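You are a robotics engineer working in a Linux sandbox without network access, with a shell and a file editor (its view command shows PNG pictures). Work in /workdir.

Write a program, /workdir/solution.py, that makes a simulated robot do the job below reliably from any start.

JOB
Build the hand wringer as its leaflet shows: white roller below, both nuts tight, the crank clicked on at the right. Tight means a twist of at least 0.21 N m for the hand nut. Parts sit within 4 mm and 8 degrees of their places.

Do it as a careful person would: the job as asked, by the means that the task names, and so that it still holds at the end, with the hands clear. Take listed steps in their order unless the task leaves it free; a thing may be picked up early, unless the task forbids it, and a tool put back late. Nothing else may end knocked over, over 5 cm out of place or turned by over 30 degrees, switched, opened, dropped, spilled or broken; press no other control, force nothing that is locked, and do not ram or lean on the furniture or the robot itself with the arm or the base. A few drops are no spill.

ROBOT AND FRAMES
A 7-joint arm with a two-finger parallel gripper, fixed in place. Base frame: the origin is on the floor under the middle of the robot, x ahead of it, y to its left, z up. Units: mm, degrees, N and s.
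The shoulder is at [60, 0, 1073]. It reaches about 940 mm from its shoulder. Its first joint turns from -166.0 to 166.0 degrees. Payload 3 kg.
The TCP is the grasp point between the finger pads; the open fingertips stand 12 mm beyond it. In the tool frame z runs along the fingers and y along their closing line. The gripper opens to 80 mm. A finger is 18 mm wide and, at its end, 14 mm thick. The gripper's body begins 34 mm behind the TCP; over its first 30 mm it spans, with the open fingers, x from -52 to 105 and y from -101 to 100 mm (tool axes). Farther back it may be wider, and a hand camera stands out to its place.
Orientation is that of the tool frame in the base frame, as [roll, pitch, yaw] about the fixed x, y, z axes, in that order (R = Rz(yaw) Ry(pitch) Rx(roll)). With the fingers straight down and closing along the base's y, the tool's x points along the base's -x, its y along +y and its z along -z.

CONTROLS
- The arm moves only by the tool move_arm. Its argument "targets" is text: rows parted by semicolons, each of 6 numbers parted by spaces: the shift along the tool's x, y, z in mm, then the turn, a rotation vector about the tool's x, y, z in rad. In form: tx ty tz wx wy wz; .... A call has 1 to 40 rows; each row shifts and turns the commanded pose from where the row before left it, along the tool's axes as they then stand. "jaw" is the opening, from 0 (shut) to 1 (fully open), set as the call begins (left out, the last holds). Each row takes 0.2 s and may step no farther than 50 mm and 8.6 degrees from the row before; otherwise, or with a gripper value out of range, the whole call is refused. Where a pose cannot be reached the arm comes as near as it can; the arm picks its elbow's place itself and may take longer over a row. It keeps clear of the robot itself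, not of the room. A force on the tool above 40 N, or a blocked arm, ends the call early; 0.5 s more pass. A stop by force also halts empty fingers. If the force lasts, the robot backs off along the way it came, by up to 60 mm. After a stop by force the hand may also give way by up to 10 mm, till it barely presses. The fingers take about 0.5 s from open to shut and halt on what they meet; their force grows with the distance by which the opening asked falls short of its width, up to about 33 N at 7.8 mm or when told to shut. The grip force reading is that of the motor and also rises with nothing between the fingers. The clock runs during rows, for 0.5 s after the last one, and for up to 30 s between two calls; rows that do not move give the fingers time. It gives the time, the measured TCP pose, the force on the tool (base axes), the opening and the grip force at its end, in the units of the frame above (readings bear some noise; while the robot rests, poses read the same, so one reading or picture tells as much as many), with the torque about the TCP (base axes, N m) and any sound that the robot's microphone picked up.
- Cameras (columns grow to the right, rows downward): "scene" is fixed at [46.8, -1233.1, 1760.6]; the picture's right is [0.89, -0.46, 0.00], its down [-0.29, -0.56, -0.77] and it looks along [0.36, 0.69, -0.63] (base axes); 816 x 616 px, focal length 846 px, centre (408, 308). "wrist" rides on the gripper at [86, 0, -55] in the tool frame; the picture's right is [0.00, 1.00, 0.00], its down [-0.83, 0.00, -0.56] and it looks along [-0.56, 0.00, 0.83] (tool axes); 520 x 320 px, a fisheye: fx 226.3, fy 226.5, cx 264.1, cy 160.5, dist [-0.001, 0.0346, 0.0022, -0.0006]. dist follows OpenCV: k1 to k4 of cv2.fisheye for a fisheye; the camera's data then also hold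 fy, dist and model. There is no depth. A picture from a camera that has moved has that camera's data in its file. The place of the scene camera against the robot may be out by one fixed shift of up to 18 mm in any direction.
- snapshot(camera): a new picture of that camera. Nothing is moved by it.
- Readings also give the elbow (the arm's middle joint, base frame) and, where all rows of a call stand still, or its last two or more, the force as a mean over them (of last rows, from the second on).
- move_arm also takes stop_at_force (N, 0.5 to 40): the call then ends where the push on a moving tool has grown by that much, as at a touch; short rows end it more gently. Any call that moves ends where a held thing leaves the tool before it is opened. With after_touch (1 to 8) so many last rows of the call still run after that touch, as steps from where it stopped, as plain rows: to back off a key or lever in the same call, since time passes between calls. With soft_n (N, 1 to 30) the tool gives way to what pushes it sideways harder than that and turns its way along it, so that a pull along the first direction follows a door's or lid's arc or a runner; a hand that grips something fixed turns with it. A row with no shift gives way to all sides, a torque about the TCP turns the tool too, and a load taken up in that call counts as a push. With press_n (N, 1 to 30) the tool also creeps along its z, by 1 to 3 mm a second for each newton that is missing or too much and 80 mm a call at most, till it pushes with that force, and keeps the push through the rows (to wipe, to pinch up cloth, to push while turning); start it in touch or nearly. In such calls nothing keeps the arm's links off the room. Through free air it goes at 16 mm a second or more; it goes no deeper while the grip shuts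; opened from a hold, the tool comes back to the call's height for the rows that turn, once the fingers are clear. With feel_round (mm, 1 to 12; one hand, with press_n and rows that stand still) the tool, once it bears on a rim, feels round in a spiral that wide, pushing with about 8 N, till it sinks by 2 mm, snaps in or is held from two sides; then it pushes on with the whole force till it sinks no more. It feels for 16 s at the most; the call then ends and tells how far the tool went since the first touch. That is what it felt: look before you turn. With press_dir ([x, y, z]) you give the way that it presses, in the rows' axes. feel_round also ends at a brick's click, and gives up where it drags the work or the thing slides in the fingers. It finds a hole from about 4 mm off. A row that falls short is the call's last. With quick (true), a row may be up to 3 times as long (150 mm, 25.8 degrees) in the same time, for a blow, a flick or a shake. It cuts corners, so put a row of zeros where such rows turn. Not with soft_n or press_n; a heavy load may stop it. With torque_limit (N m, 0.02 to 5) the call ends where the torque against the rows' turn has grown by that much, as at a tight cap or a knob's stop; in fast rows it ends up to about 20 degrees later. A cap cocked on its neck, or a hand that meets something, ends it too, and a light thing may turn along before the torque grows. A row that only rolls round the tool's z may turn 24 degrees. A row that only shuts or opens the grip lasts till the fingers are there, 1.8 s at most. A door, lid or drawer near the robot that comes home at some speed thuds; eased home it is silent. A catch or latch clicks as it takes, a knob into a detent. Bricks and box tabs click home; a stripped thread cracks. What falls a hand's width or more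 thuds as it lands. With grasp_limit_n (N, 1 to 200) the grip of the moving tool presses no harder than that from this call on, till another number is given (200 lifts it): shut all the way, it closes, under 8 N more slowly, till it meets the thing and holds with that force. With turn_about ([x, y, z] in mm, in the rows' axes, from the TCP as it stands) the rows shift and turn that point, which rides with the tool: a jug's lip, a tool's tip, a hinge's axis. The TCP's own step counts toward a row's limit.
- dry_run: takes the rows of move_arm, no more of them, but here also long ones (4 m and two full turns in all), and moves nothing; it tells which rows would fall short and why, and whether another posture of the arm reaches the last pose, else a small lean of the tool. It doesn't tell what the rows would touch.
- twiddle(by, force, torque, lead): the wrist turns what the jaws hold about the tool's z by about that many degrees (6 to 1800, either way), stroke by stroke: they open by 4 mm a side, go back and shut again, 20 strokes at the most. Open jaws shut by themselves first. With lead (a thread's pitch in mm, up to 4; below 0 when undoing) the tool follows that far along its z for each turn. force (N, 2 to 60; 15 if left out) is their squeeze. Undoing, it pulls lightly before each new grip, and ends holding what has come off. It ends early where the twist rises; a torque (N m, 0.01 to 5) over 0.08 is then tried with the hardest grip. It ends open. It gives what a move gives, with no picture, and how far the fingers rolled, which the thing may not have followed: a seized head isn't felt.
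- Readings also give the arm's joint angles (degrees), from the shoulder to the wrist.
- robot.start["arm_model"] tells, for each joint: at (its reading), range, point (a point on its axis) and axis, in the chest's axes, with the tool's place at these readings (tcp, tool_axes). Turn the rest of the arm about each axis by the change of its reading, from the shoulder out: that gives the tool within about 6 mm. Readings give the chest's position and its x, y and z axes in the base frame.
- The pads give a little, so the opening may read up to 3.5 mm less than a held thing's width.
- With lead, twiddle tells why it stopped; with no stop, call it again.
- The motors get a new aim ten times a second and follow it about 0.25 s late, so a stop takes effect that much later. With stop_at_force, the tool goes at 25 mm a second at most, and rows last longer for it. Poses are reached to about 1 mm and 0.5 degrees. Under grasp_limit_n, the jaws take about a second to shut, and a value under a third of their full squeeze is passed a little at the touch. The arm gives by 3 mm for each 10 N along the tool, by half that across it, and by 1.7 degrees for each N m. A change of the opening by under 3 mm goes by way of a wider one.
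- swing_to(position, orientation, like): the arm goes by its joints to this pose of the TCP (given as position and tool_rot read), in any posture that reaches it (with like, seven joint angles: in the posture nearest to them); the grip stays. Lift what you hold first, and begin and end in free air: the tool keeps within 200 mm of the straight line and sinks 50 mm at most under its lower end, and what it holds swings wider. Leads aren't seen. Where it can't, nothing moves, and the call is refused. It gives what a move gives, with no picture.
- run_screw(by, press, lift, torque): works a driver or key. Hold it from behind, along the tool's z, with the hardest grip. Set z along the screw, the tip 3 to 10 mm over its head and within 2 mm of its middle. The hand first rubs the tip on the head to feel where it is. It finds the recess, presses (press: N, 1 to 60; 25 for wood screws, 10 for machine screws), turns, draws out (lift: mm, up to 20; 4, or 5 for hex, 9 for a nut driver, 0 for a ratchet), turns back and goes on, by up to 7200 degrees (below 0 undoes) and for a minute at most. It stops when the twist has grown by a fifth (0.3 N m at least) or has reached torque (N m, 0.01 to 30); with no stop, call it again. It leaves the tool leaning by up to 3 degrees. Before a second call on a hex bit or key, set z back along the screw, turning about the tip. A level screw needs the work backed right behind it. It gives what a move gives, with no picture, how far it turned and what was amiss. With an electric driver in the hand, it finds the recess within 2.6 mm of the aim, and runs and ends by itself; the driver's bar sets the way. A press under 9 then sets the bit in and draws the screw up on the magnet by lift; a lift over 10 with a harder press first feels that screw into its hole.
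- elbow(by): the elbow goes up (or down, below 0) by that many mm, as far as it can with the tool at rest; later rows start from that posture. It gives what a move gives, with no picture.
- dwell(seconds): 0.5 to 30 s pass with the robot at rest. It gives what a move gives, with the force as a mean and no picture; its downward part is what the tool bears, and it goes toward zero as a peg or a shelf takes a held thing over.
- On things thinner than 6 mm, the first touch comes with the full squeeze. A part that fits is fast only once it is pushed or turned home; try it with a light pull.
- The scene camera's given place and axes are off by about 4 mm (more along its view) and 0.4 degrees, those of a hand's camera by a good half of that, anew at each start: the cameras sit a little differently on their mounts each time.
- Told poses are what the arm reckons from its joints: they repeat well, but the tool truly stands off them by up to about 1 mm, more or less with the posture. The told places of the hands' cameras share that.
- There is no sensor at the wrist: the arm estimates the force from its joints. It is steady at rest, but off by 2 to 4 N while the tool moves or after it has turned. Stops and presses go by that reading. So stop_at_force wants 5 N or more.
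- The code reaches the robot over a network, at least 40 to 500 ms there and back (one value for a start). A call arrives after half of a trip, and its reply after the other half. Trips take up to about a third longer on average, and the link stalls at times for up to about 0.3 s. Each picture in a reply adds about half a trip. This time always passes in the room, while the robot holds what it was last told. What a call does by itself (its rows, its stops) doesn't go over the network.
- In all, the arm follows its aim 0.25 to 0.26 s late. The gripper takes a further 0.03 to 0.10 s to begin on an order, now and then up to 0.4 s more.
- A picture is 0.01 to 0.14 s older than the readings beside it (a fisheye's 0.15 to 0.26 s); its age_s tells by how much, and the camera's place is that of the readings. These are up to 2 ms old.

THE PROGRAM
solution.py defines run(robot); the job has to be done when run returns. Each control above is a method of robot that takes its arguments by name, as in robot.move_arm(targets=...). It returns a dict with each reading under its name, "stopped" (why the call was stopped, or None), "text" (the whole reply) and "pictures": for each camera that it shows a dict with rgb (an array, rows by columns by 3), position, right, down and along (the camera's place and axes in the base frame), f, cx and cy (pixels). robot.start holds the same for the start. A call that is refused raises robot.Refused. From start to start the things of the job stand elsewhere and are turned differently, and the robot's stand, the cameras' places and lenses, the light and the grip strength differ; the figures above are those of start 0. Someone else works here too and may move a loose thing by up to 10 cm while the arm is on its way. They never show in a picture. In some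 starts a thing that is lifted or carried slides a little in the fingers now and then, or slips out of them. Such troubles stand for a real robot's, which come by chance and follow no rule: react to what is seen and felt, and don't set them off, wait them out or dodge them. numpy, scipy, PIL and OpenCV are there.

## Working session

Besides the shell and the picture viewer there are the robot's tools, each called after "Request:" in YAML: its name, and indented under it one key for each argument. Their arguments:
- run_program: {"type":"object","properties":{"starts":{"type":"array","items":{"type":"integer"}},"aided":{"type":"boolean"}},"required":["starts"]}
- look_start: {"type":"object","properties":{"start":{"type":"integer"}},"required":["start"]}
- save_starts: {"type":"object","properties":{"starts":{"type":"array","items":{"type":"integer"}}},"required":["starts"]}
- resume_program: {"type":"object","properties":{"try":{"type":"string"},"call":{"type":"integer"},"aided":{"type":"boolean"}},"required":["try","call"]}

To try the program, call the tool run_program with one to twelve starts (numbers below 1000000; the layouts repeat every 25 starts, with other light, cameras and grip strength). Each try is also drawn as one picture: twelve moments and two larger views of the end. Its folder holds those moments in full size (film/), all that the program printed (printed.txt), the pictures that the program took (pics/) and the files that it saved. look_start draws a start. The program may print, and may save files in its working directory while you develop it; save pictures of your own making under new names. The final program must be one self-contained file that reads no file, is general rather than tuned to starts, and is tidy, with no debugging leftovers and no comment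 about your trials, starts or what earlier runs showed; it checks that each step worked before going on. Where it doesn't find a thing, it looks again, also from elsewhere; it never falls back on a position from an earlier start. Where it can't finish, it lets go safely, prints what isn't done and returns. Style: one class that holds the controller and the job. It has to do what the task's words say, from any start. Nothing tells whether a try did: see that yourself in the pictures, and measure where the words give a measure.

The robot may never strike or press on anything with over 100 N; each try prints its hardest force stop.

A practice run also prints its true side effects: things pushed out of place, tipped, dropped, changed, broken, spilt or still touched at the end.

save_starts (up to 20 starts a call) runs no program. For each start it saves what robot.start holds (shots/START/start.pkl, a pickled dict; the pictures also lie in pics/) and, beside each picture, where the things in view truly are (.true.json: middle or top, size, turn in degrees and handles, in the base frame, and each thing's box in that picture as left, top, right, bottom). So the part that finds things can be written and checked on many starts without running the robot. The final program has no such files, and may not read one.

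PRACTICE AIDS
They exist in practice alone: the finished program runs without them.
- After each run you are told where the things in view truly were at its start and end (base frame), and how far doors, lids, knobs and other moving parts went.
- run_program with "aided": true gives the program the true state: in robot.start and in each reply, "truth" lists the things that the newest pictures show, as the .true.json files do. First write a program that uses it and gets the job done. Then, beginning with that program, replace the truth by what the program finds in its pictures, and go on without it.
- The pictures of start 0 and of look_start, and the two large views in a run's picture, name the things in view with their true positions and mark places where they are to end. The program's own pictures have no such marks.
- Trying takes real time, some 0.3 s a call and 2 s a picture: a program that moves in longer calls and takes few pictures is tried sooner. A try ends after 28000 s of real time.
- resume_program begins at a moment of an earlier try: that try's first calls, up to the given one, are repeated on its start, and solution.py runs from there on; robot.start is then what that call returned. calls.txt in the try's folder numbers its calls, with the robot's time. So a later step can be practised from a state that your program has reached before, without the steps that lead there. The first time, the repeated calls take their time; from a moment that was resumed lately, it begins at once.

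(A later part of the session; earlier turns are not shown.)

View /workdir/v/sn.png

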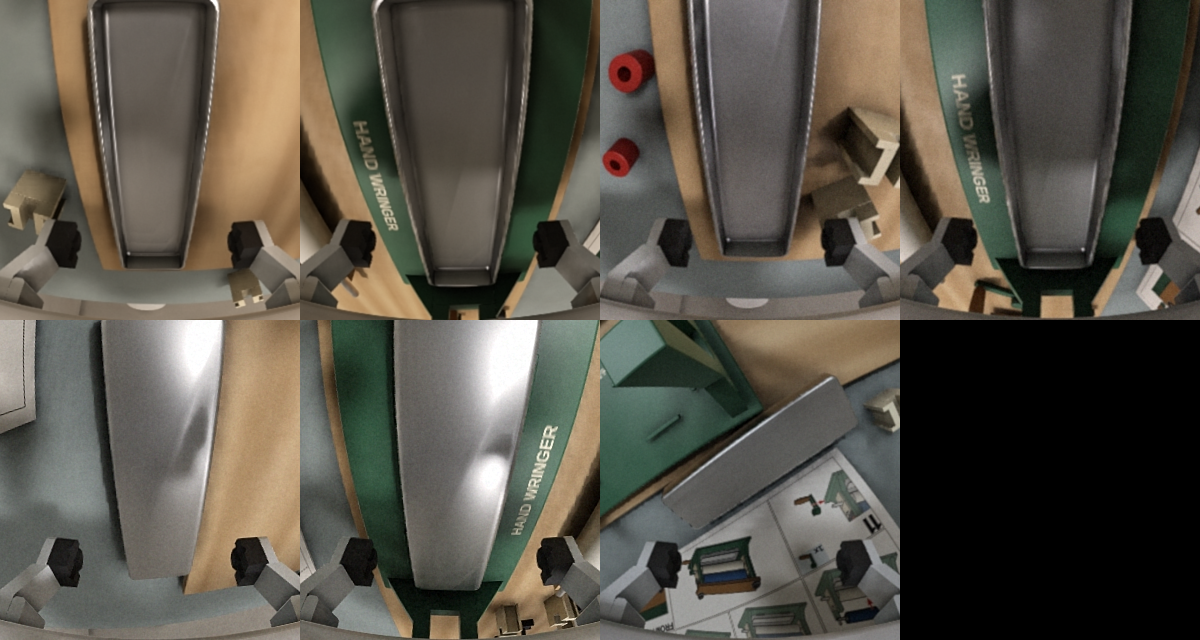

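View /workdir/runs/034_start316/film.png

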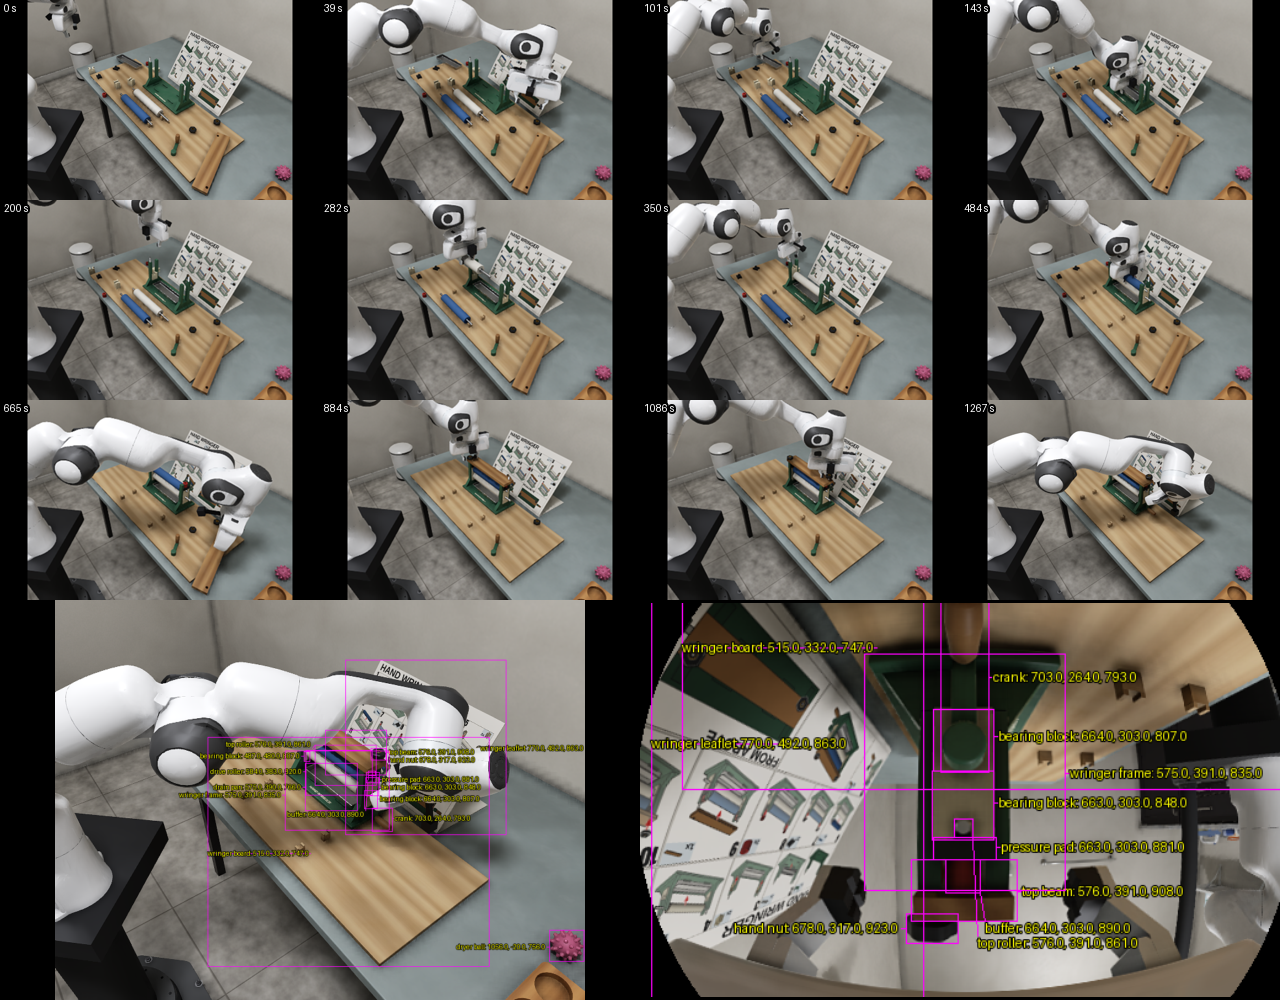

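```bash
cd /workdir && wc -l src/*.py && ls dev | head -100 && cat src/h_build.py
```

```text
   161 src/a_geom.py
   185 src/b_parts.py
   132 src/c_arm.py
   257 src/d_search.py
   207 src/d_vision.py
   240 src/e_motion.py
   181 src/f_find.py
   341 src/g_grip.py
   266 src/h_build.py
  1970 total
base.py
cam.py
col.py
crank_data.py
crank_test.py
drop.py
e1.py
e2.py
e3.py
f1.py
f2.py
f3.py
f4.py
f5.py
f6.py
final_022.py
final_034.py
fitdev.py
g1.py
g2.py
g3.py
g4.py
g5.py
g6.py
g7.py
g8.py
gapcases.py
hand.py
harness.py
k1.py
off.py
one.py
p1.py
p2.py
p3.py
probe.py
q.py
rp.py
s1.py
s2.py
slips.py
sn.py
src_024
src_034
sub.py
t1.py
t2.py
t3.py
t4.py
t5.py
t6.py
t7.py
t8.py
tile.py
tl.py
x1.py

    # ------------------------------------------------------------ building

    def over(self, step, seat, height):
        """The tool pose that has the held part this far above its seat."""
        return self.frame @ pose(height * step.seat[:3, 2]) @ seat @ inv(self.held.in_hand)

    def offset(self, step, seat):
        """Where the gripped spot of the held part is, in the axes of its seat."""
        spot = inv(self.held.in_hand)[:3, 3]
        offset = (apply(inv(self.frame), self.tool[:3, 3]) - apply(seat, spot)) @ step.seat[:3, :3]
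        LOG("offset", offset)  # DEV
        return offset

    def check_frame(self, views, frame=None):
        """Follows the frame, which stands loose on the board. False if the views show that it is not there."""
        frame = self.frame if frame is None else frame
        screens = [(part.kind.body, frame @ inv(self.frame) @ part.pose) for part in self.built.values()]
        screens += [(self.held.kind.body, self.tool @ self.held.in_hand)] if self.held else []
        shown = sum(outline(FRAME.body, frame, view, screens).lengths.sum() for view in views)
        if shown < 300:
            return True
        readings = [fit(FRAME.body, frame, views, (mm, mm, 0.3, 0.02, 0.02, degrees), reaches, screens, frame)
                    for mm, degrees, reaches in ((1.5, 0.2, (4, 3, 2, 1.5)), (4, 1, (10, 8, 6, 4, 3, 2, 1.5)))]
        scores = [rating(FRAME, reading, views, screens) for reading in readings]
        nudged = int(scores[1] > max(0.3, 1.3 * scores[0]))
        frame, score = readings[nudged], scores[nudged]
        SEEN("frame", Record(kind=FRAME, pose=frame, score=f"{score:.2f} L{shown:.0f}" + nudged * " NUDGED"), views)  # DEV
        if score < 0.2:
            return shown < 1000 or score == 0
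        for part in self.built.values():
            part.pose = frame @ inv(self.frame) @ part.pose
        self.frame = frame
        return True

    def find_frame_again(self):
        view = self.look_at(apply(self.frame, 60 * EZ), 400, heading(self.frame[:3, 1]))
        places = itertools.product(range(-120, 121, 30), range(-120, 121, 30), range(-28, 29, 4))
        poses = [self.frame @ shift(x, y) @ turn(EZ, yaw) for x, y, yaw in places]
        frame = scan(FRAME, poses, [view], (10, 10, 0.3, 0.02, 0.02, 3))
        if not self.check_frame([view], frame) and not self.check_frame([view]):
            raise Trouble("the frame is nowhere to be seen")
        for s in SIDES:
            post = apply(self.frame, (s * POST_X, 0, 150))
            self.check_frame([view, self.look_at(post, 200, heading(self.frame[:3, 1]) + s * 60)])

    def has_tipped(self, view):
        """Reads the hold anew, and tells whether the part has turned in the fingers."""
        before = self.held.in_hand
        self.check_hold(view)
        return gap(before, self.held.in_hand)[1] > 5

    def line_up(self, step):
        """Brings the held part before its place. Gives its seat, turned to suit the hold."""
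        for _ in range(3):
            plan = self.choose_grip(self.held, self.present_hold(), *self.seats(step))
            if not plan:
                break
            seat = pose(-step.slack * step.seat[:3, 2]) @ inv(self.frame) @ plan.end
            self.travel(self.over(step, seat, step.entry + 12))
            view = self.look()
            tipped = self.has_tipped(view)
            if not self.check_frame([view]):
                raise Upset("the frame is not where it was")
            if not tipped:
                self.move(self.over(step, seat, step.entry + 10), self.over(step, seat, step.entry + 4), speed=50)
                MARK("lined")  # DEV
                return seat
        raise Trouble(f"the {step.name} sits badly in the fingers")

    def feel(self, step, radius, force):
        self.move(rest=10, press_n=force, feel_round=radius, press_dir=self.in_tool(-(self.frame @ step.seat)[:3, 2]))

    def lower_in(self, step):
        """Lowers the held part into its place, feeling for it where it catches, and lets go once it is deep enough.
        The pan is always felt in, as it stands hardly higher with one end on its rim."""
        deep_enough = lambda: self.offset(step, seat)[2] < step.slack + 2.5
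        for radius in (3, 6):
            seat = self.line_up(step)
            self.move(self.over(step, seat, step.slack - 1), stop_at_force=7, speed=15)
            for _ in range(2):
                if not deep_enough():
                    self.feel(step, radius, 8)
            if deep_enough() and not (step.kind.long and self.has_tipped(self.look())):
                if step.kind is PAN:
                    self.feel(step, 3, 8)
                    self.offset(step, seat)  # DEV
                return self.let_go(away=EZ * (step.entry - step.slack + 30))
            self.move(shift(z=step.entry + 12 - self.offset(step, seat)[2]) @ self.aim, speed=50)
        raise Trouble(f"the {step.name} does not go in")

    def click_on(self, step):
        """Pushes the crank onto the shaft till it clicks. A short, light pull tries it and draws the roller back
        to the middle of its play."""
        for radius, force in ((3, 12), (5, 14), (5, 17)):
            seat, self.clicked = self.line_up(step), False
            self.move(self.over(step, seat, -3), stop_at_force=6, speed=10)
            for _ in range(2):
                if not self.clicked:
                    self.feel(step, radius, force)
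            outward = self.frame[:3, 0]
            self.move(pose(1.5 * outward) @ self.tool, speed=8)
            if self.clicked:
                return self.let_go()
            self.move(pose((step.entry + 12 - self.offset(step, seat)[2]) * outward) @ self.aim, stop_at_force=12, speed=20)
        raise Trouble("the crank does not click on")

    def inspect(self, step, views):
        """Where the views show the step's part on or above its seat."""
        sort, seat = step.kind, self.frame @ step.seat
        screens = self.screens(seat[:3, 3], self.built.get(step.name))
        if sort.long:
            shifts = np.mgrid[-12:13:2, -4:5:2, 0:step.entry:2].reshape(3, -1).T
        else:
            shifts = np.outer(np.arange(-3, 3), EZ)
        shifts, guesses = shifts @ seat[:3, :3].T, []
        rolls = range(0, 360, 6) if sort is CRANK else range(0, 60, 6) if sort is NUT else (0,)
        for roll, height in itertools.product(rolls, (0,) if sort.long else np.arange(2, step.entry, 6)):
            T = seat @ shift(z=height) @ turn(EZ, roll)
            scores = likeness(sort, T, views, shifts, screens, rough=True)
            guesses.append((scores.max(), pose(shifts[scores.argmax()]) @ T))
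        guesses = [seat] + [guess for _, guess in sorted(guesses, key=lambda guess: -guess[0])[:3]]
        readings = [fit(sort.body, T, views, (1.5, 1.5, 1.5, 1, 1, 4), (3, 2, 1.5), screens, T) for T in guesses]
        scores = np.array([rating(sort, T, views, screens) for T in readings])
        best = scores.argmax() if scores.max() > 1.15 * scores[0] else 0
        offset = (inv(seat) @ readings[best])[:3, 3]
        part = Record(kind=sort, pose=readings[best], score=scores[best], tipped=True, offset=offset)
        SEEN("built", part, views)  # DEV
        return part

    def confirm(self, step):
        """Looks at the part just put in. It stays on the list of built parts only if it sits in its place."""
        middle = apply(self.frame @ step.seat, step.kind.spot)
        facing = heading(self.frame[:3, 1] if step.kind.long else self.frame[:3, 3] - middle)
        self.move(rest=1, opening=80)
        views = []
        for turned in (None, 0, 60):
            views.append(self.look() if turned is None else self.look_at(middle, 170, facing + turned))
            if not self.check_frame(views) and turned is not None:
                self.find_frame_again()
                views = [self.look_at(apply(self.frame @ step.seat, step.kind.spot), 170, facing)]
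            part = self.inspect(step, views)
            TRUTH(step.kind.name.split()[-1])  # DEV
            seated = (np.abs(part.offset) < (3, 3, step.slack + 3 if step.kind is NUT else 3)).all()
            if seated and part.score > (0.22 if turned is None else 0.16):
                self.built[step.name] = part
                return
        del self.built[step.name]
        if part.score > 0.15 and step.kind.long:
            self.loose.append(part)
        self.hint(step.kind, middle)
        raise Trouble(f"the {step.name} is not seen in its place")

    def put_in(self, step):
        if step.name not in self.built:
            if step.kind.long and step.kind is not PAN:
                self.make_room(step)
            self.fetch(step)
            try:
                (self.click_on if step.kind is CRANK else self.lower_in)(step)
            except Lost:
                if np.linalg.norm((inv(self.frame @ step.seat) @ self.tool)[:2, 3]) > 30:
                    raise
            self.built[step.name] = Record(kind=step.kind, pose=self.frame @ step.seat)
        self.confirm(step)

    def twists(self, count, degrees, enough=np.inf):
        """Rolls the hand clockwise in steps and gives the torque against it after each."""
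        torques = []
        while len(torques) < count and max(torques, default=0) < enough:
            self.move(self.aim @ turn(EZ, degrees))
            torques.append(self.reply["ft_torque"][2])
        LOG("   torques", np.array(torques))  # DEV
        return np.array(torques)

    def take_nut(self, nut, roll=0.0):
        """Puts the open fingers round a nut on its stud, with the wrist this far from the middle of its range."""
        tools = np.array([aimed(-EZ, turn(EZ, yaw)[:3, 0], nut.pose[:3, 3] + 15 * EZ) for yaw in range(0, 360, 10)])
        joints, spare = postures(self.arm, tools)
        tool = tools[np.where(spare > 0, np.abs(joints[:, 6] - (self.arm.low + self.arm.high)[6] / 2 - roll), 999).argmin()]
        self.move(rest=1, opening=46)
        self.travel(shift(z=30) @ tool)
        if self.move(tool, stop_at_force=10, speed=25) and gap(self.tool, tool)[0] > 3:
            raise Trouble("the fingers met something on their way to the nut")

    def tighten(self, step):
        """Runs a nut down till it is seen on the beam, then turns it on till the twist is well over the one asked."""
        felt = [0.0]
        for _ in range(6):
            self.take_nut(self.built[step.name])
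            turns = np.clip(self.built[step.name].offset[2] / THREAD + 0.5, 1, 3)
            stopped = self.note(self.robot.twiddle(by=round(360 * turns), lead=THREAD, torque=TIGHT))
            self.settle(self.tool)
            self.move(shift(z=25) @ self.aim, opening=60)
            view = self.look()
            self.check_frame([view])
            nut = self.inspect(step, [view])
            TRUTH("nut")  # DEV
            if nut.score > 0.12:
                self.built[step.name] = nut
            if self.built[step.name].offset[2] > (3 if stopped else 1):
                continue
            self.take_nut(self.built[step.name], -40)
            start = self.aim
            for _ in range(4):
                idle = self.twists(6, 4).mean()
                self.move(rest=3, opening=0)
                felt.append(np.sort(self.twists(12, 5, idle + 2.8 * TIGHT) - idle)[-2:].mean())
                LOG("twist", felt[-1], idle)  # DEV
                self.move(rest=2, opening=46)
                if any(min(felt[-strokes:]) > margin * TIGHT for strokes, margin in ((1, 2.1), (2, 1.5), (3, 1.3))):
                    self.move(shift(z=40) @ self.aim)
                    return
                self.move(start)
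        raise Trouble(f"the {step.name} does not get tight")

    # ------------------------------------------------------------ the job

    def insist(self, action, *arguments, tries=6):
        """Does something, and tries again with empty hands when it goes wrong."""
        upset = False
        for attempt in range(tries):
            try:
                if upset and self.wood is not None:
                    self.move(shift(z=60) @ self.aim, speed=50)
                    self.find_frame_again()
                if self.held:
                    self.set_down(self.held.origin)
                return action(*arguments)
            except (Trouble, ValueError, self.robot.Refused) as trouble:
                upset = isinstance(trouble, Upset)
                LOG("TROUBLE", trouble)  # DEV
                if attempt == tries - 1:
                    raise Trouble(str(trouble)) from trouble
                print(f"Trying again: {trouble}.")

    def get_bearings(self):
        if getattr(self, "resumed", False): return  # DEV
        self.survey([self.find_workplace()])

    def stand_back(self):
        self.move(self.way_out(self.aim, self.joints)[0], speed=100)
        self.move(shift(z=40) @ self.aim, opening=80)

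    def work(self):
        to_do = list(LEAFLET)
        to_do = [step for step in to_do if step.name not in self.built]  # DEV
        try:
            self.insist(self.get_bearings, tries=3)
            while to_do:
                MARK(to_do[0].name)  # DEV
                self.insist(self.put_in, to_do[0])
                if to_do[0].kind is NUT:
                    self.insist(self.tighten, to_do[0], tries=2)
                to_do.pop(0)
            print("The wringer is built.")
        except Trouble as trouble:
            print(f"Stopped: {trouble}. Not done: {', '.join(step.name for step in to_do)}.")
        MARK("end")  # DEV
        if self.frame is not None:
            with contextlib.suppress(Trouble):
                self.insist(self.stand_back, tries=3)


def run(robot):
    Wringer(robot).work()
```

```bash
cd /workdir && cat src/g_grip.py
```

```text
    # ------------------------------------------------------------ choosing a grip

    def strain(self, tools, before, opening, without):
        """The cost of going straight from the poses `before` to the tool poses; infinite where it cannot be done."""
        cost = np.full(len(tools), np.inf)
        floor = separation(moved(tools, hand_crates(opening)), moved(self.board, BOARD.crates[:2]))
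        i = np.flatnonzero((floor > 0.4) & np.isfinite(slant(tools)))
        if len(i):
            joints, spare = postures(self.arm, tools[i])
            i, joints, spare = i[spare > 3], joints[spare > 3], spare[spare > 3]
        if len(i):
            earlier, miss = solve(self.arm, before[i], joints)
            spare = np.minimum(spare, np.where(miss < 0.5, leeway(self.arm, earlier), 0))
            room = np.min([self.clearance(T, opening, without=without, joints=q, floor=False)
                           for T, q in ((tools[i], joints), ((tools[i] + before[i]) / 2, None), (before[i], earlier))], 0)
            cost[i] = np.where((spare > 3) & (room > 0.8), 5 * np.maximum(0, 7 - room) + 1.5 * np.maximum(0, 15 - spare)
                               + np.maximum(0, 15 - joints[:, 5]).clip(0, 30), np.inf)
        return cost

    def handiness(self, part, places, holds):
        """Roughly what the best of these grips would cost if the part lay at each of the places."""
        tools = (shift(z=4) @ np.array(places)[:, None] @ [grip.tool for grip in holds]).reshape(-1, 4, 4)
        cost = slant(tools) + self.strain(tools, tools @ shift(z=-HOVER), min(80, holds[0].width + 18), part)
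        return (cost.reshape(len(places), -1) + [grip.cost for grip in holds]).min(1)

    def ways_to_grip(self, part, fitting):
        """Grips on a lying part, raised till the fingers clear the ground. Those that only move it may be askew."""
        skews = [(UPRIGHT, 0)]
        if not fitting:
            skews += [(turn(EX, a), 2.5 * abs(a)) for a in (-8, 8, -16, 16)]
            skews += [(turn(EZ, a), 1.5 * abs(a)) for a in (-10, 10, -20, 20) if part.kind in (BLOCK, PAD)]
        options = []
        for grip in part.kind.grips:
            square = part.pose @ grip.tool
            if square[2, 2] < -0.45 and abs(square[2, 1]) < 0.62 and (grip.fitting or not fitting):
                options += [Record(tool=square @ skew, skew=skew, width=grip.width, opening=min(80, grip.width + play),
                                   cost=grip.cost + extra + 12 * (play < 10)) for skew, extra in skews for play in (18, 8)]
        tips = np.array(list(itertools.product((-9, 9), (-14, -0.01, 0.01, 14), (12,))))
        pad, crates, usable = np.mgrid[-6:7:4, 0:1, -4:11:1.5].reshape(3, -1).T, part.kind.crates, []
        for option in options:
            sweep = np.concatenate([tips + np.sign(tips) * (0, width / 2, 0) for width in (option.width, option.opening)])
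            sweep = apply(inv(self.board) @ option.tool, sweep)
            lift = max(0.0, (ground(sweep) + 1.3 - sweep[:, 2]).max())
            option.tool = option.tool @ pose(lift * option.tool[2, :3] * (1, 0, 1) / (1 - option.tool[2, 1] ** 2))
            within = inv(part.pose) @ option.tool
            touches = apply(within, pad + np.outer(SIDES, EY)[:, None] * (option.width / 2 - 2.5))
            local = np.einsum("sncj,cjk->snck", touches[:, :, None] - crates[:, :, 3], crates[:, :, :3])
            bearing = (np.abs(local) < crates[:, :, 4]).all(3).any(2).mean(1).min()
            if lift < 9 and bearing > 0.22:
                option.hold = within @ option.skew.T
                option.cost += lift + 100 * max(0, 0.5 - bearing) + slant(option.tool)
                option.cost += 40 * sum(max(gap(option.tool, failed)) < 15 for failed in self.failed_grips)
                usable.append(option)
        return sorted(usable, key=lambda option: option.cost)

    def choose_grip(self, part, options, ends, back):
        """The best grip that both takes the part where it lies and leaves it at one of the ends (pose, cost).
        back: the shift from an end to where the last straight stretch begins."""
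        extra = np.array([cost for _, cost in ends for _ in part.kind.alike])
        ends = np.array([end @ same for end, _ in ends for same in part.kind.alike])
        best, known = Record(cost=np.inf), {}
        for first in range(0, len(options) if len(ends) else 0, 50):
            batch = [option for option in options[first:first + 50] if option.cost + extra.min() < best.cost - 10]
            fresh = [option for option in batch if not hasattr(option, "strain")]
            for opening in {option.opening for option in fresh}:
                some = [option for option in fresh if option.opening == opening]
                tools = np.array([option.tool for option in some])
                for option, strain in zip(some, self.strain(tools, tools @ shift(z=-HOVER), opening, part)):
                    option.strain = strain
            for option in sorted(batch, key=lambda option: option.cost + option.strain):
                tools = ends @ option.hold
                costs = option.cost + option.strain + extra + slant(tools) + 2 - 2 * tools[:, :3, 0] @ option.tool[:3, 0]
                tried = [e for e in np.argsort(costs) if costs[e] < best.cost - 5]
                keys = {e: (option.width, *np.round(tools[e, :3] * (50, 50, 50, 1) + 0.01).ravel()) for e in tried}
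                new = dict(itertools.islice({key: tools[e] for e, key in keys.items() if key not in known}.items(), 150))
                if new:
                    poses = np.array(list(new.values()))
                    known.update(zip(new, self.strain(poses, pose(back) @ poses, option.width + 10, part)))
                for e, key in keys.items():
                    if costs[e] + known.get(key, np.inf) < best.cost:
                        best = Record(**{**vars(option), "cost": costs[e] + known[key], "end": ends[e], "direct": False})
        return best if best.cost < np.inf else None

    def next_step(self, sort):
        return next(step for step in LEAFLET if step.kind is sort and step.name not in self.built)

    def seats(self, step):
        """The poses at which the step's part may be let go, each with a cost, and the way back from them."""
        seat, rolls = self.frame @ step.seat, range(-70, 71, 10) if step.kind is CRANK else (0,)
        return ([(seat @ shift(z=step.slack) @ turn(EZ, roll), 0.3 * abs(roll) + 20 * bool(roll)) for roll in rolls],
                seat[:3, 2] * (step.entry - step.slack + 12))

    def fitting_grips(self, part):
        """The few best grips for building a part in, wherever it comes from."""
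        holds = [grip for grip in part.kind.grips if grip.fitting and grip.tool[2, 2] < -0.6][:60]
        ends, back = self.seats(self.next_step(part.kind))
        ends = np.array([end @ same for end, _ in ends for same in part.kind.alike[::1 + len(part.kind.alike) // 7]])
        tools = (ends[:, None] @ [grip.tool for grip in holds]).reshape(-1, 4, 4)
        cost = (slant(tools) + self.strain(tools, pose(back) @ tools, holds[0].width + 10, part)).reshape(len(ends), -1)
        holds = [Record(tool=grip.tool, width=grip.width, cost=grip.cost + best) for grip, best in zip(holds, cost.min(0))]
        return sorted(holds, key=lambda grip: grip.cost)[:4]

    def plan_direct(self, part):
        plan = self.choose_grip(part, self.ways_to_grip(part, True), *self.seats(self.next_step(part.kind)))
        if plan:
            plan.direct = True
        return plan

    def plan_aside(self, part, options=None):
        """Takes a part to a free place on the board from where it is easy to build in, or at least to a better lie."""
        sort, options, fixed = part.kind, options or self.ways_to_grip(part, False), self.obstacles(part, floor=False)
        spots = np.array([self.board @ shift(*spot) for spot in np.mgrid[-400:401:40, -80:121:40].reshape(2, -1).T])
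        poles = moved(spots, [crate(-1, 1, -1, 1, 0, 150)])
        room = separation(poles, fixed, 80) + 0.5 * separation(poles, moved(self.frame, FRAME.crates), 150)
        reach = np.linalg.norm((spots[:, :3, 3] - self.arm.points[1])[:, :2], axis=1)
        way = np.linalg.norm(spots[:, :3, 3] - part.pose[:3, 3], axis=1)
        spots = spots[np.argsort(0.3 * np.maximum(0, np.abs(reach - 560) - 80) + 0.07 * way - room)]
        leans = [(UPRIGHT, 0)]
        if abs(part.pose[2, 2]) < 0.6 or part.pose[2, 2] < 0 and sort is not BUFFER:
            leans += [(turn(axis, a), abs(a)) for axis in (EX, EY) for a in (-20, -10, 10, 20)]
        standing = lambda spot, T: spot @ shift(z=-apply(T, sort.body.corners)[:, 2].min()) @ T
        holds = self.fitting_grips(part)
        for rest, some in itertools.product(sort.rests, (spots[:2], spots[2:8], spots[8:40:4])):
            places = [spot @ turn(EZ, yaw) for spot in some for yaw in range(0, 360, 30)]
            lying = np.array([standing(place, rest) for place in places])
            space = separation(moved(lying, sort.crates), fixed)
            costs = np.where(space > 12, 30 - space, np.inf)
            costs += self.handiness(part, lying, holds) if rest is UPRIGHT else 100
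            plan = self.choose_grip(part, options, [(standing(place, lean @ rest), cost + extra) for lean, extra in leans
                                                    for place, cost in zip(places, costs) if cost < np.inf], 40 * EZ)
            if plan or all(getattr(option, "strain", 0) == np.inf for option in options):
                return plan
        return None

    def plan(self, part, detour):
        """How to take a part: straight to its seat, or to a handy place first, which counts `detour` more."""
        direct = self.plan_direct(part) if detour else None
        aside = None if direct and direct.cost < detour + 10 else self.plan_aside(part)
        return direct if direct and (not aside or direct.cost < aside.cost + detour) else aside

    def plan_drag(self, part):
        """A shift after which the part can be gripped, and a tool pose that presses on the part for it."""
        sort, on_board = part.kind, inv(self.board) @ part.pose
        up = np.abs(on_board[2, :3]).argmax()
        tilt = np.cross(on_board[:3, up] * np.sign(on_board[2, up]), EZ)
        flat = pose(on_board[:3, 3], Rotation.from_rotvec(tilt).as_matrix() @ on_board[:3, :3])
        shifts = [turn(EZ, a)[:3, 0] * length for a in range(0, 360, 20) for length in (25, 45, 70, 100, 140)]
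        ends = []
        for way in shifts:
            points = apply(pose(way) @ flat, sort.sketch.points)
            ends.append(self.board @ shift(z=ground(points).max() - points[:, 2].min()) @ pose(way) @ flat)
        fixed = self.obstacles(part, floor=False)
        if apply(on_board, sort.sketch.points)[:, 2].min() < -6 and np.linalg.norm(tilt) < 0.025:
            fixed = np.concatenate([fixed, moved(self.board, BOARD.crates[1:2])])
        shifts, ends = np.array(shifts) @ self.board[:3, :3].T, np.array(ends)
        room = np.array([separation(moved([pose(share * way) @ part.pose for way in shifts], sort.crates), fixed)
                         for share in np.linspace(0, 1, 6)])
        holds = sorted((grip for grip in sort.grips if (flat @ grip.tool)[2, 2] < -0.99), key=lambda grip: grip.cost)[:6]
        reach = np.linalg.norm((ends[:, :3, 3] - self.arm.points[1])[:, :2], axis=1)
        cost = 0.15 * np.linalg.norm(shifts, axis=1) + 0.5 * np.maximum(0, reach - 730) + 0.5 * (30 - room[-1])
        cost += np.minimum(self.handiness(part, ends, holds), 150) if holds else 0
        cost[(room.min(0) < min(room[0, 0] - 0.5, 8)) | (apply(inv(self.board), ends[:, :3, 3])[:, 1] < -150)] = np.inf

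        tools, effort = [], []
        for x in (0, -40, 40, -75, 75) if sort.long else (0,):
            plumb = apply(part.pose, sort.spot + x * EX) + np.outer(np.arange(60, -30, -0.5), EZ)
            top = plumb[inside(sort.body, apply(inv(part.pose), plumb + 7 * part.pose[:3, 1])).argmax()]
            for yaw, pitch in itertools.product(range(0, 360, 20), (0, -15, 15, -30, 30, -45, 45)):
                T = turn(EZ, yaw) @ aimed(-EZ, EX) @ turn(EY, pitch)
                tools.append(pose(top - apply(T, (8 * np.sign(-pitch), 0, 12))) @ T)
                effort.append(0.2 * abs(x))
        tools = np.array(tools)
        pressing = lambda way: self.strain(pose(way + 4 * EZ) @ tools, pose(way + 40 * EZ) @ tools, 0, part)
        effort += slant(tools) + pressing(0 * EZ)
        for k in np.argsort(cost)[:5]:
            total = cost[k] + effort + pressing(shifts[k] / 2) + pressing(shifts[k])
            if total.min() < np.inf:
                return shifts[k], tools[total.argmin()]
        return None

    # ------------------------------------------------------------ handling

    def drag(self, part):
        """Presses the shut fingers on a part that cannot be gripped where it lies, and slides it along."""
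        plan = self.plan_drag(part)
        if not plan:
            raise Trouble(f"the {part.kind.name} cannot be got at where it lies")
        way, tool = plan
        LOG("drag", part.kind.name, way @ self.frame[:3, :3], inv(self.frame) @ tool)  # DEV
        self.move(rest=1, opening=0)
        self.travel(shift(z=35) @ tool)
        self.move(shift(z=-5) @ tool, stop_at_force=6, speed=25)
        self.forget(part)
        self.hint(part.kind, part.pose[:3, 3] + way)
        self.move(pose(way) @ self.aim, speed=25, press_n=10, press_dir=self.in_tool(-EZ))
        self.move(shift(z=40) @ self.aim)
        self.move(rest=1, opening=80)

    def close_in(self, part, detour):
        """Brings the open hand over a part, seen closely from two sides. Gives the plan for it, or None to begin anew."""
        middle, plan = apply(part.pose, part.kind.middle), self.plan(part, detour)
        distance = 150 + 0.3 * part.kind.size[0]
        change = lambda: gap(plan.tool, part.pose @ plan.hold @ plan.skew)
        if self.width < 78:
            self.move(rest=1, opening=80)
        views = [self.look_at(middle, distance, unlike=plan and heading(-plan.tool[:3, 0]), lean=12)]
        self.review(views[0], middle)
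        for _ in range(4):
            if not self.is_loose(part):
                break
            if not plan or change()[0] > 3 or change()[1] > 5:
                plan = self.plan(part, detour)
            slides_well = part.kind.long and not part.kind.rolls and part.pose[2, 2] > 0.97
            if plan and not (plan.cost > 110 and slides_well and self.plan_drag(part)):
                self.move(rest=1, opening=plan.opening)
                self.failed_grips.append(plan.tool)
                self.travel(plan.tool @ shift(z=-HOVER))
                self.failed_grips.pop()
                views.append(self.look())
            elif len(views) > 1:
                return self.drag(part)
            else:
                plan = None
                views.append(self.look_at(middle, distance, unlike=heading(-views[0].tool[:3, 0]), lean=12))
            self.review(views[-1], middle, part if self.read_anew(part, views) else None)
            LOG("plan", *((plan.cost, "grip", plan.hold, "skew", untwist(plan.skew)[3:] * 57.3, "open", plan.opening, "direct", plan.direct, "change", *change()) if plan else (None,)))  # DEV
            if plan and self.is_loose(part) and change()[0] < 4 and change()[1] < 6:
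                if self.clearance(part.pose @ plan.hold @ plan.skew, plan.opening, without=part, floor=False)[0] > 0:
                    return plan
                plan = None
        return None

    def pick_up(self, part, plan):
        target = part.pose @ plan.hold @ plan.skew
        self.failed_grips.append(target)
        if self.move(target, stop_at_force=10, speed=50) and gap(self.tool, target)[0] > 3:
            self.move(self.tool @ shift(z=-HOVER))
            raise Trouble(f"the fingers met something on their way to the {part.kind.name}")
        self.move(rest=3, opening=0)
        self.forget(part)
        if not -4.5 < self.width - plan.width < (1.5 if plan.skew is UPRIGHT else 8):
            self.move(rest=2, opening=plan.opening)
            self.move(self.aim @ shift(z=-HOVER))
            raise Trouble(f"the fingers did not close square on the {part.kind.name}")
        x, _, z, _, pitch, _ = untwist(plan.skew @ inv(self.tool) @ target @ plan.skew.T)
        as_it_lay = inv(self.tool) @ part.pose
        self.held = Record(kind=part.kind, width=self.width, origin=part.pose,
                           in_hand=twist([x, 0, z, 0, pitch, 0]) @ inv(plan.hold))
        self.move(shift(z=35) @ self.aim @ shift(z=-10), speed=100)
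        self.failed_grips.pop()
        self.check_hold(self.look(), [] if plan.skew is UPRIGHT else [as_it_lay, between(as_it_lay, self.held.in_hand, 0.5)])

    def check_hold(self, view, others=()):
        """Reads from a view how the held part sits between the fingers: it may have slid or tipped there.
        A slide across the fingers or along the line of sight takes better evidence."""
        held, sort = self.held, self.held.kind
        T = self.tool @ held.in_hand
        along = T[:3, 0] if sort.long else self.tool[:3, 0]
        pivot = aimed(np.cross(along, self.tool[:3, 1]), along, apply(self.tool, 5 * EZ))
        slides = np.mgrid[(slice(0, 1) if sort.long else slice(-9, 10, 1.5), slice(0, 1), slice(-6, 13, 1.5))]
        slides, guesses = slides.reshape(3, -1).T @ pivot[:3, :3].T, []
        ray = unit(pivot[:3, 3] - view.eye[:3, 3])
        odds = lambda slide: 1 / (1 + (slide @ ray / 20) ** 2 + (slide @ self.tool[:3, 0] / 8) ** 2)
        for pitch in range(-35, 36, 5):
            tipped = pivot @ turn(EY, pitch) @ inv(pivot) @ T
            scores = likeness(sort, tipped, [view], slides, rough=True) * odds(slides) ** 0.5
            guesses.append((scores.max(), pose(slides[scores.argmax()]) @ tipped))
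        guesses = [guess for _, guess in sorted(guesses, key=lambda guess: -guess[0])[:3]]
        readings = [fit(sort.body, guess, [view], (2, 0.2, 1.5, 0.3, 3, 0.3), (5, 3, 2, 1.5), about=pivot)
                    for guess in [T, *guesses, *(self.tool @ other for other in others)]]
        scores = np.array([rating(sort, reading, [view]) * odds((reading @ inv(T) @ pivot - pivot)[:3, 3])
                           for reading in readings])
        best = scores.argmax() if scores.max() > 1.15 * scores[0] + 0.02 else 0
        held.score = scores[best]  # DEV
        SEEN("held", held, [view], readings[best])  # DEV
        LOG("   slide", inv(self.tool) @ readings[best] @ inv(held.in_hand), scores, "truth off", OFF(sort, readings[best], self.tool))  # DEV
        held.in_hand = inv(self.tool) @ readings[best]

    def let_go(self, away=None):
        """Opens the fingers and draws the hand back. Gives the pose at which the part was left."""
        held, self.held = self.held, None
        left = self.tool @ held.in_hand
        self.move(rest=3, opening=held.width + 10)
        self.move(self.aim @ shift(z=-HOVER) if away is None else pose(away) @ self.aim, speed=120)
        return left

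    def present_hold(self):
        return [Record(tool=self.tool, hold=inv(self.held.in_hand), width=self.held.width, cost=0.0, strain=0.0)]

    def set_down(self, place):
        """Puts the held part down at the place or, where its hold does not allow that, at another."""
        sort, part = self.held.kind, Record(kind=self.held.kind, pose=place)
        tool = shift(z=3) @ place @ inv(self.held.in_hand)
        if self.strain(tool[None], shift(z=40) @ tool[None], self.held.width + 6, None)[0] == np.inf:
            plan = self.plan_aside(part, self.present_hold())
            hanging = aimed(-EZ, self.tool[:3, 0]) @ self.held.in_hand
            place = plan.end if plan else pose(apply(place, sort.middle) - apply(hanging, sort.middle)) @ hanging
            LOG("other place", plan and plan.cost, inv(self.frame) @ place)  # DEV
        self.travel(shift(z=40) @ place @ inv(self.held.in_hand))
        view = self.look()
        self.check_hold(view)
        self.review(view, place[:3, 3])
        tool = place @ inv(self.held.in_hand)
        self.move(shift(z=30) @ tool)
        self.move(shift(z=-0.5) @ tool, stop_at_force=7, speed=20)
        self.hint(sort, self.let_go()[:3, 3], 170)

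    def fetch(self, step):
        """Ends with a part for the step in the hand, held so that it can be built in."""
        seat, detour = apply(self.frame, step.seat[:3, 3]), 45
        for _ in range(12):
            part = min(self.lying(step.kind), key=lambda other: np.linalg.norm(other.pose[:3, 3] - seat) / 2
                       + np.linalg.norm(other.pose[:3, 3] - self.tool[:3, 3]) - 400 * abs(other.pose[2, 2]))
            plan = self.close_in(part, detour)
            if plan:
                self.pick_up(part, plan)
                if plan.direct:
                    return
                self.set_down(plan.end)
                detour += 100
        raise Trouble(f"the {step.kind.name} could not be picked up the right way")

    def make_room(self, step):
        """Moves away the parts that would be hard to get at once this step's part is in."""
        future = Record(kind=step.kind, pose=self.frame @ step.seat)
        for part in list(self.loose):
            near = (np.abs(apply(inv(self.frame), part.pose[:3, 3])[:2]) < (270, 130)).all()
            if not near or part.kind.long or not self.is_loose(part):
                continue
            now = self.plan_aside(part)
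            self.loose.append(future)
            later = self.plan_aside(part)
            self.loose.pop()
            LOG("room", part.kind.name, now and now.cost, later and later.cost)  # DEV
            if now and (not later or later.cost > now.cost + 30):
                plan = self.close_in(part, None)
                if plan:
                    self.pick_up(part, plan)
                    self.set_down(plan.end)
                self.follow_hint(part.kind)
```

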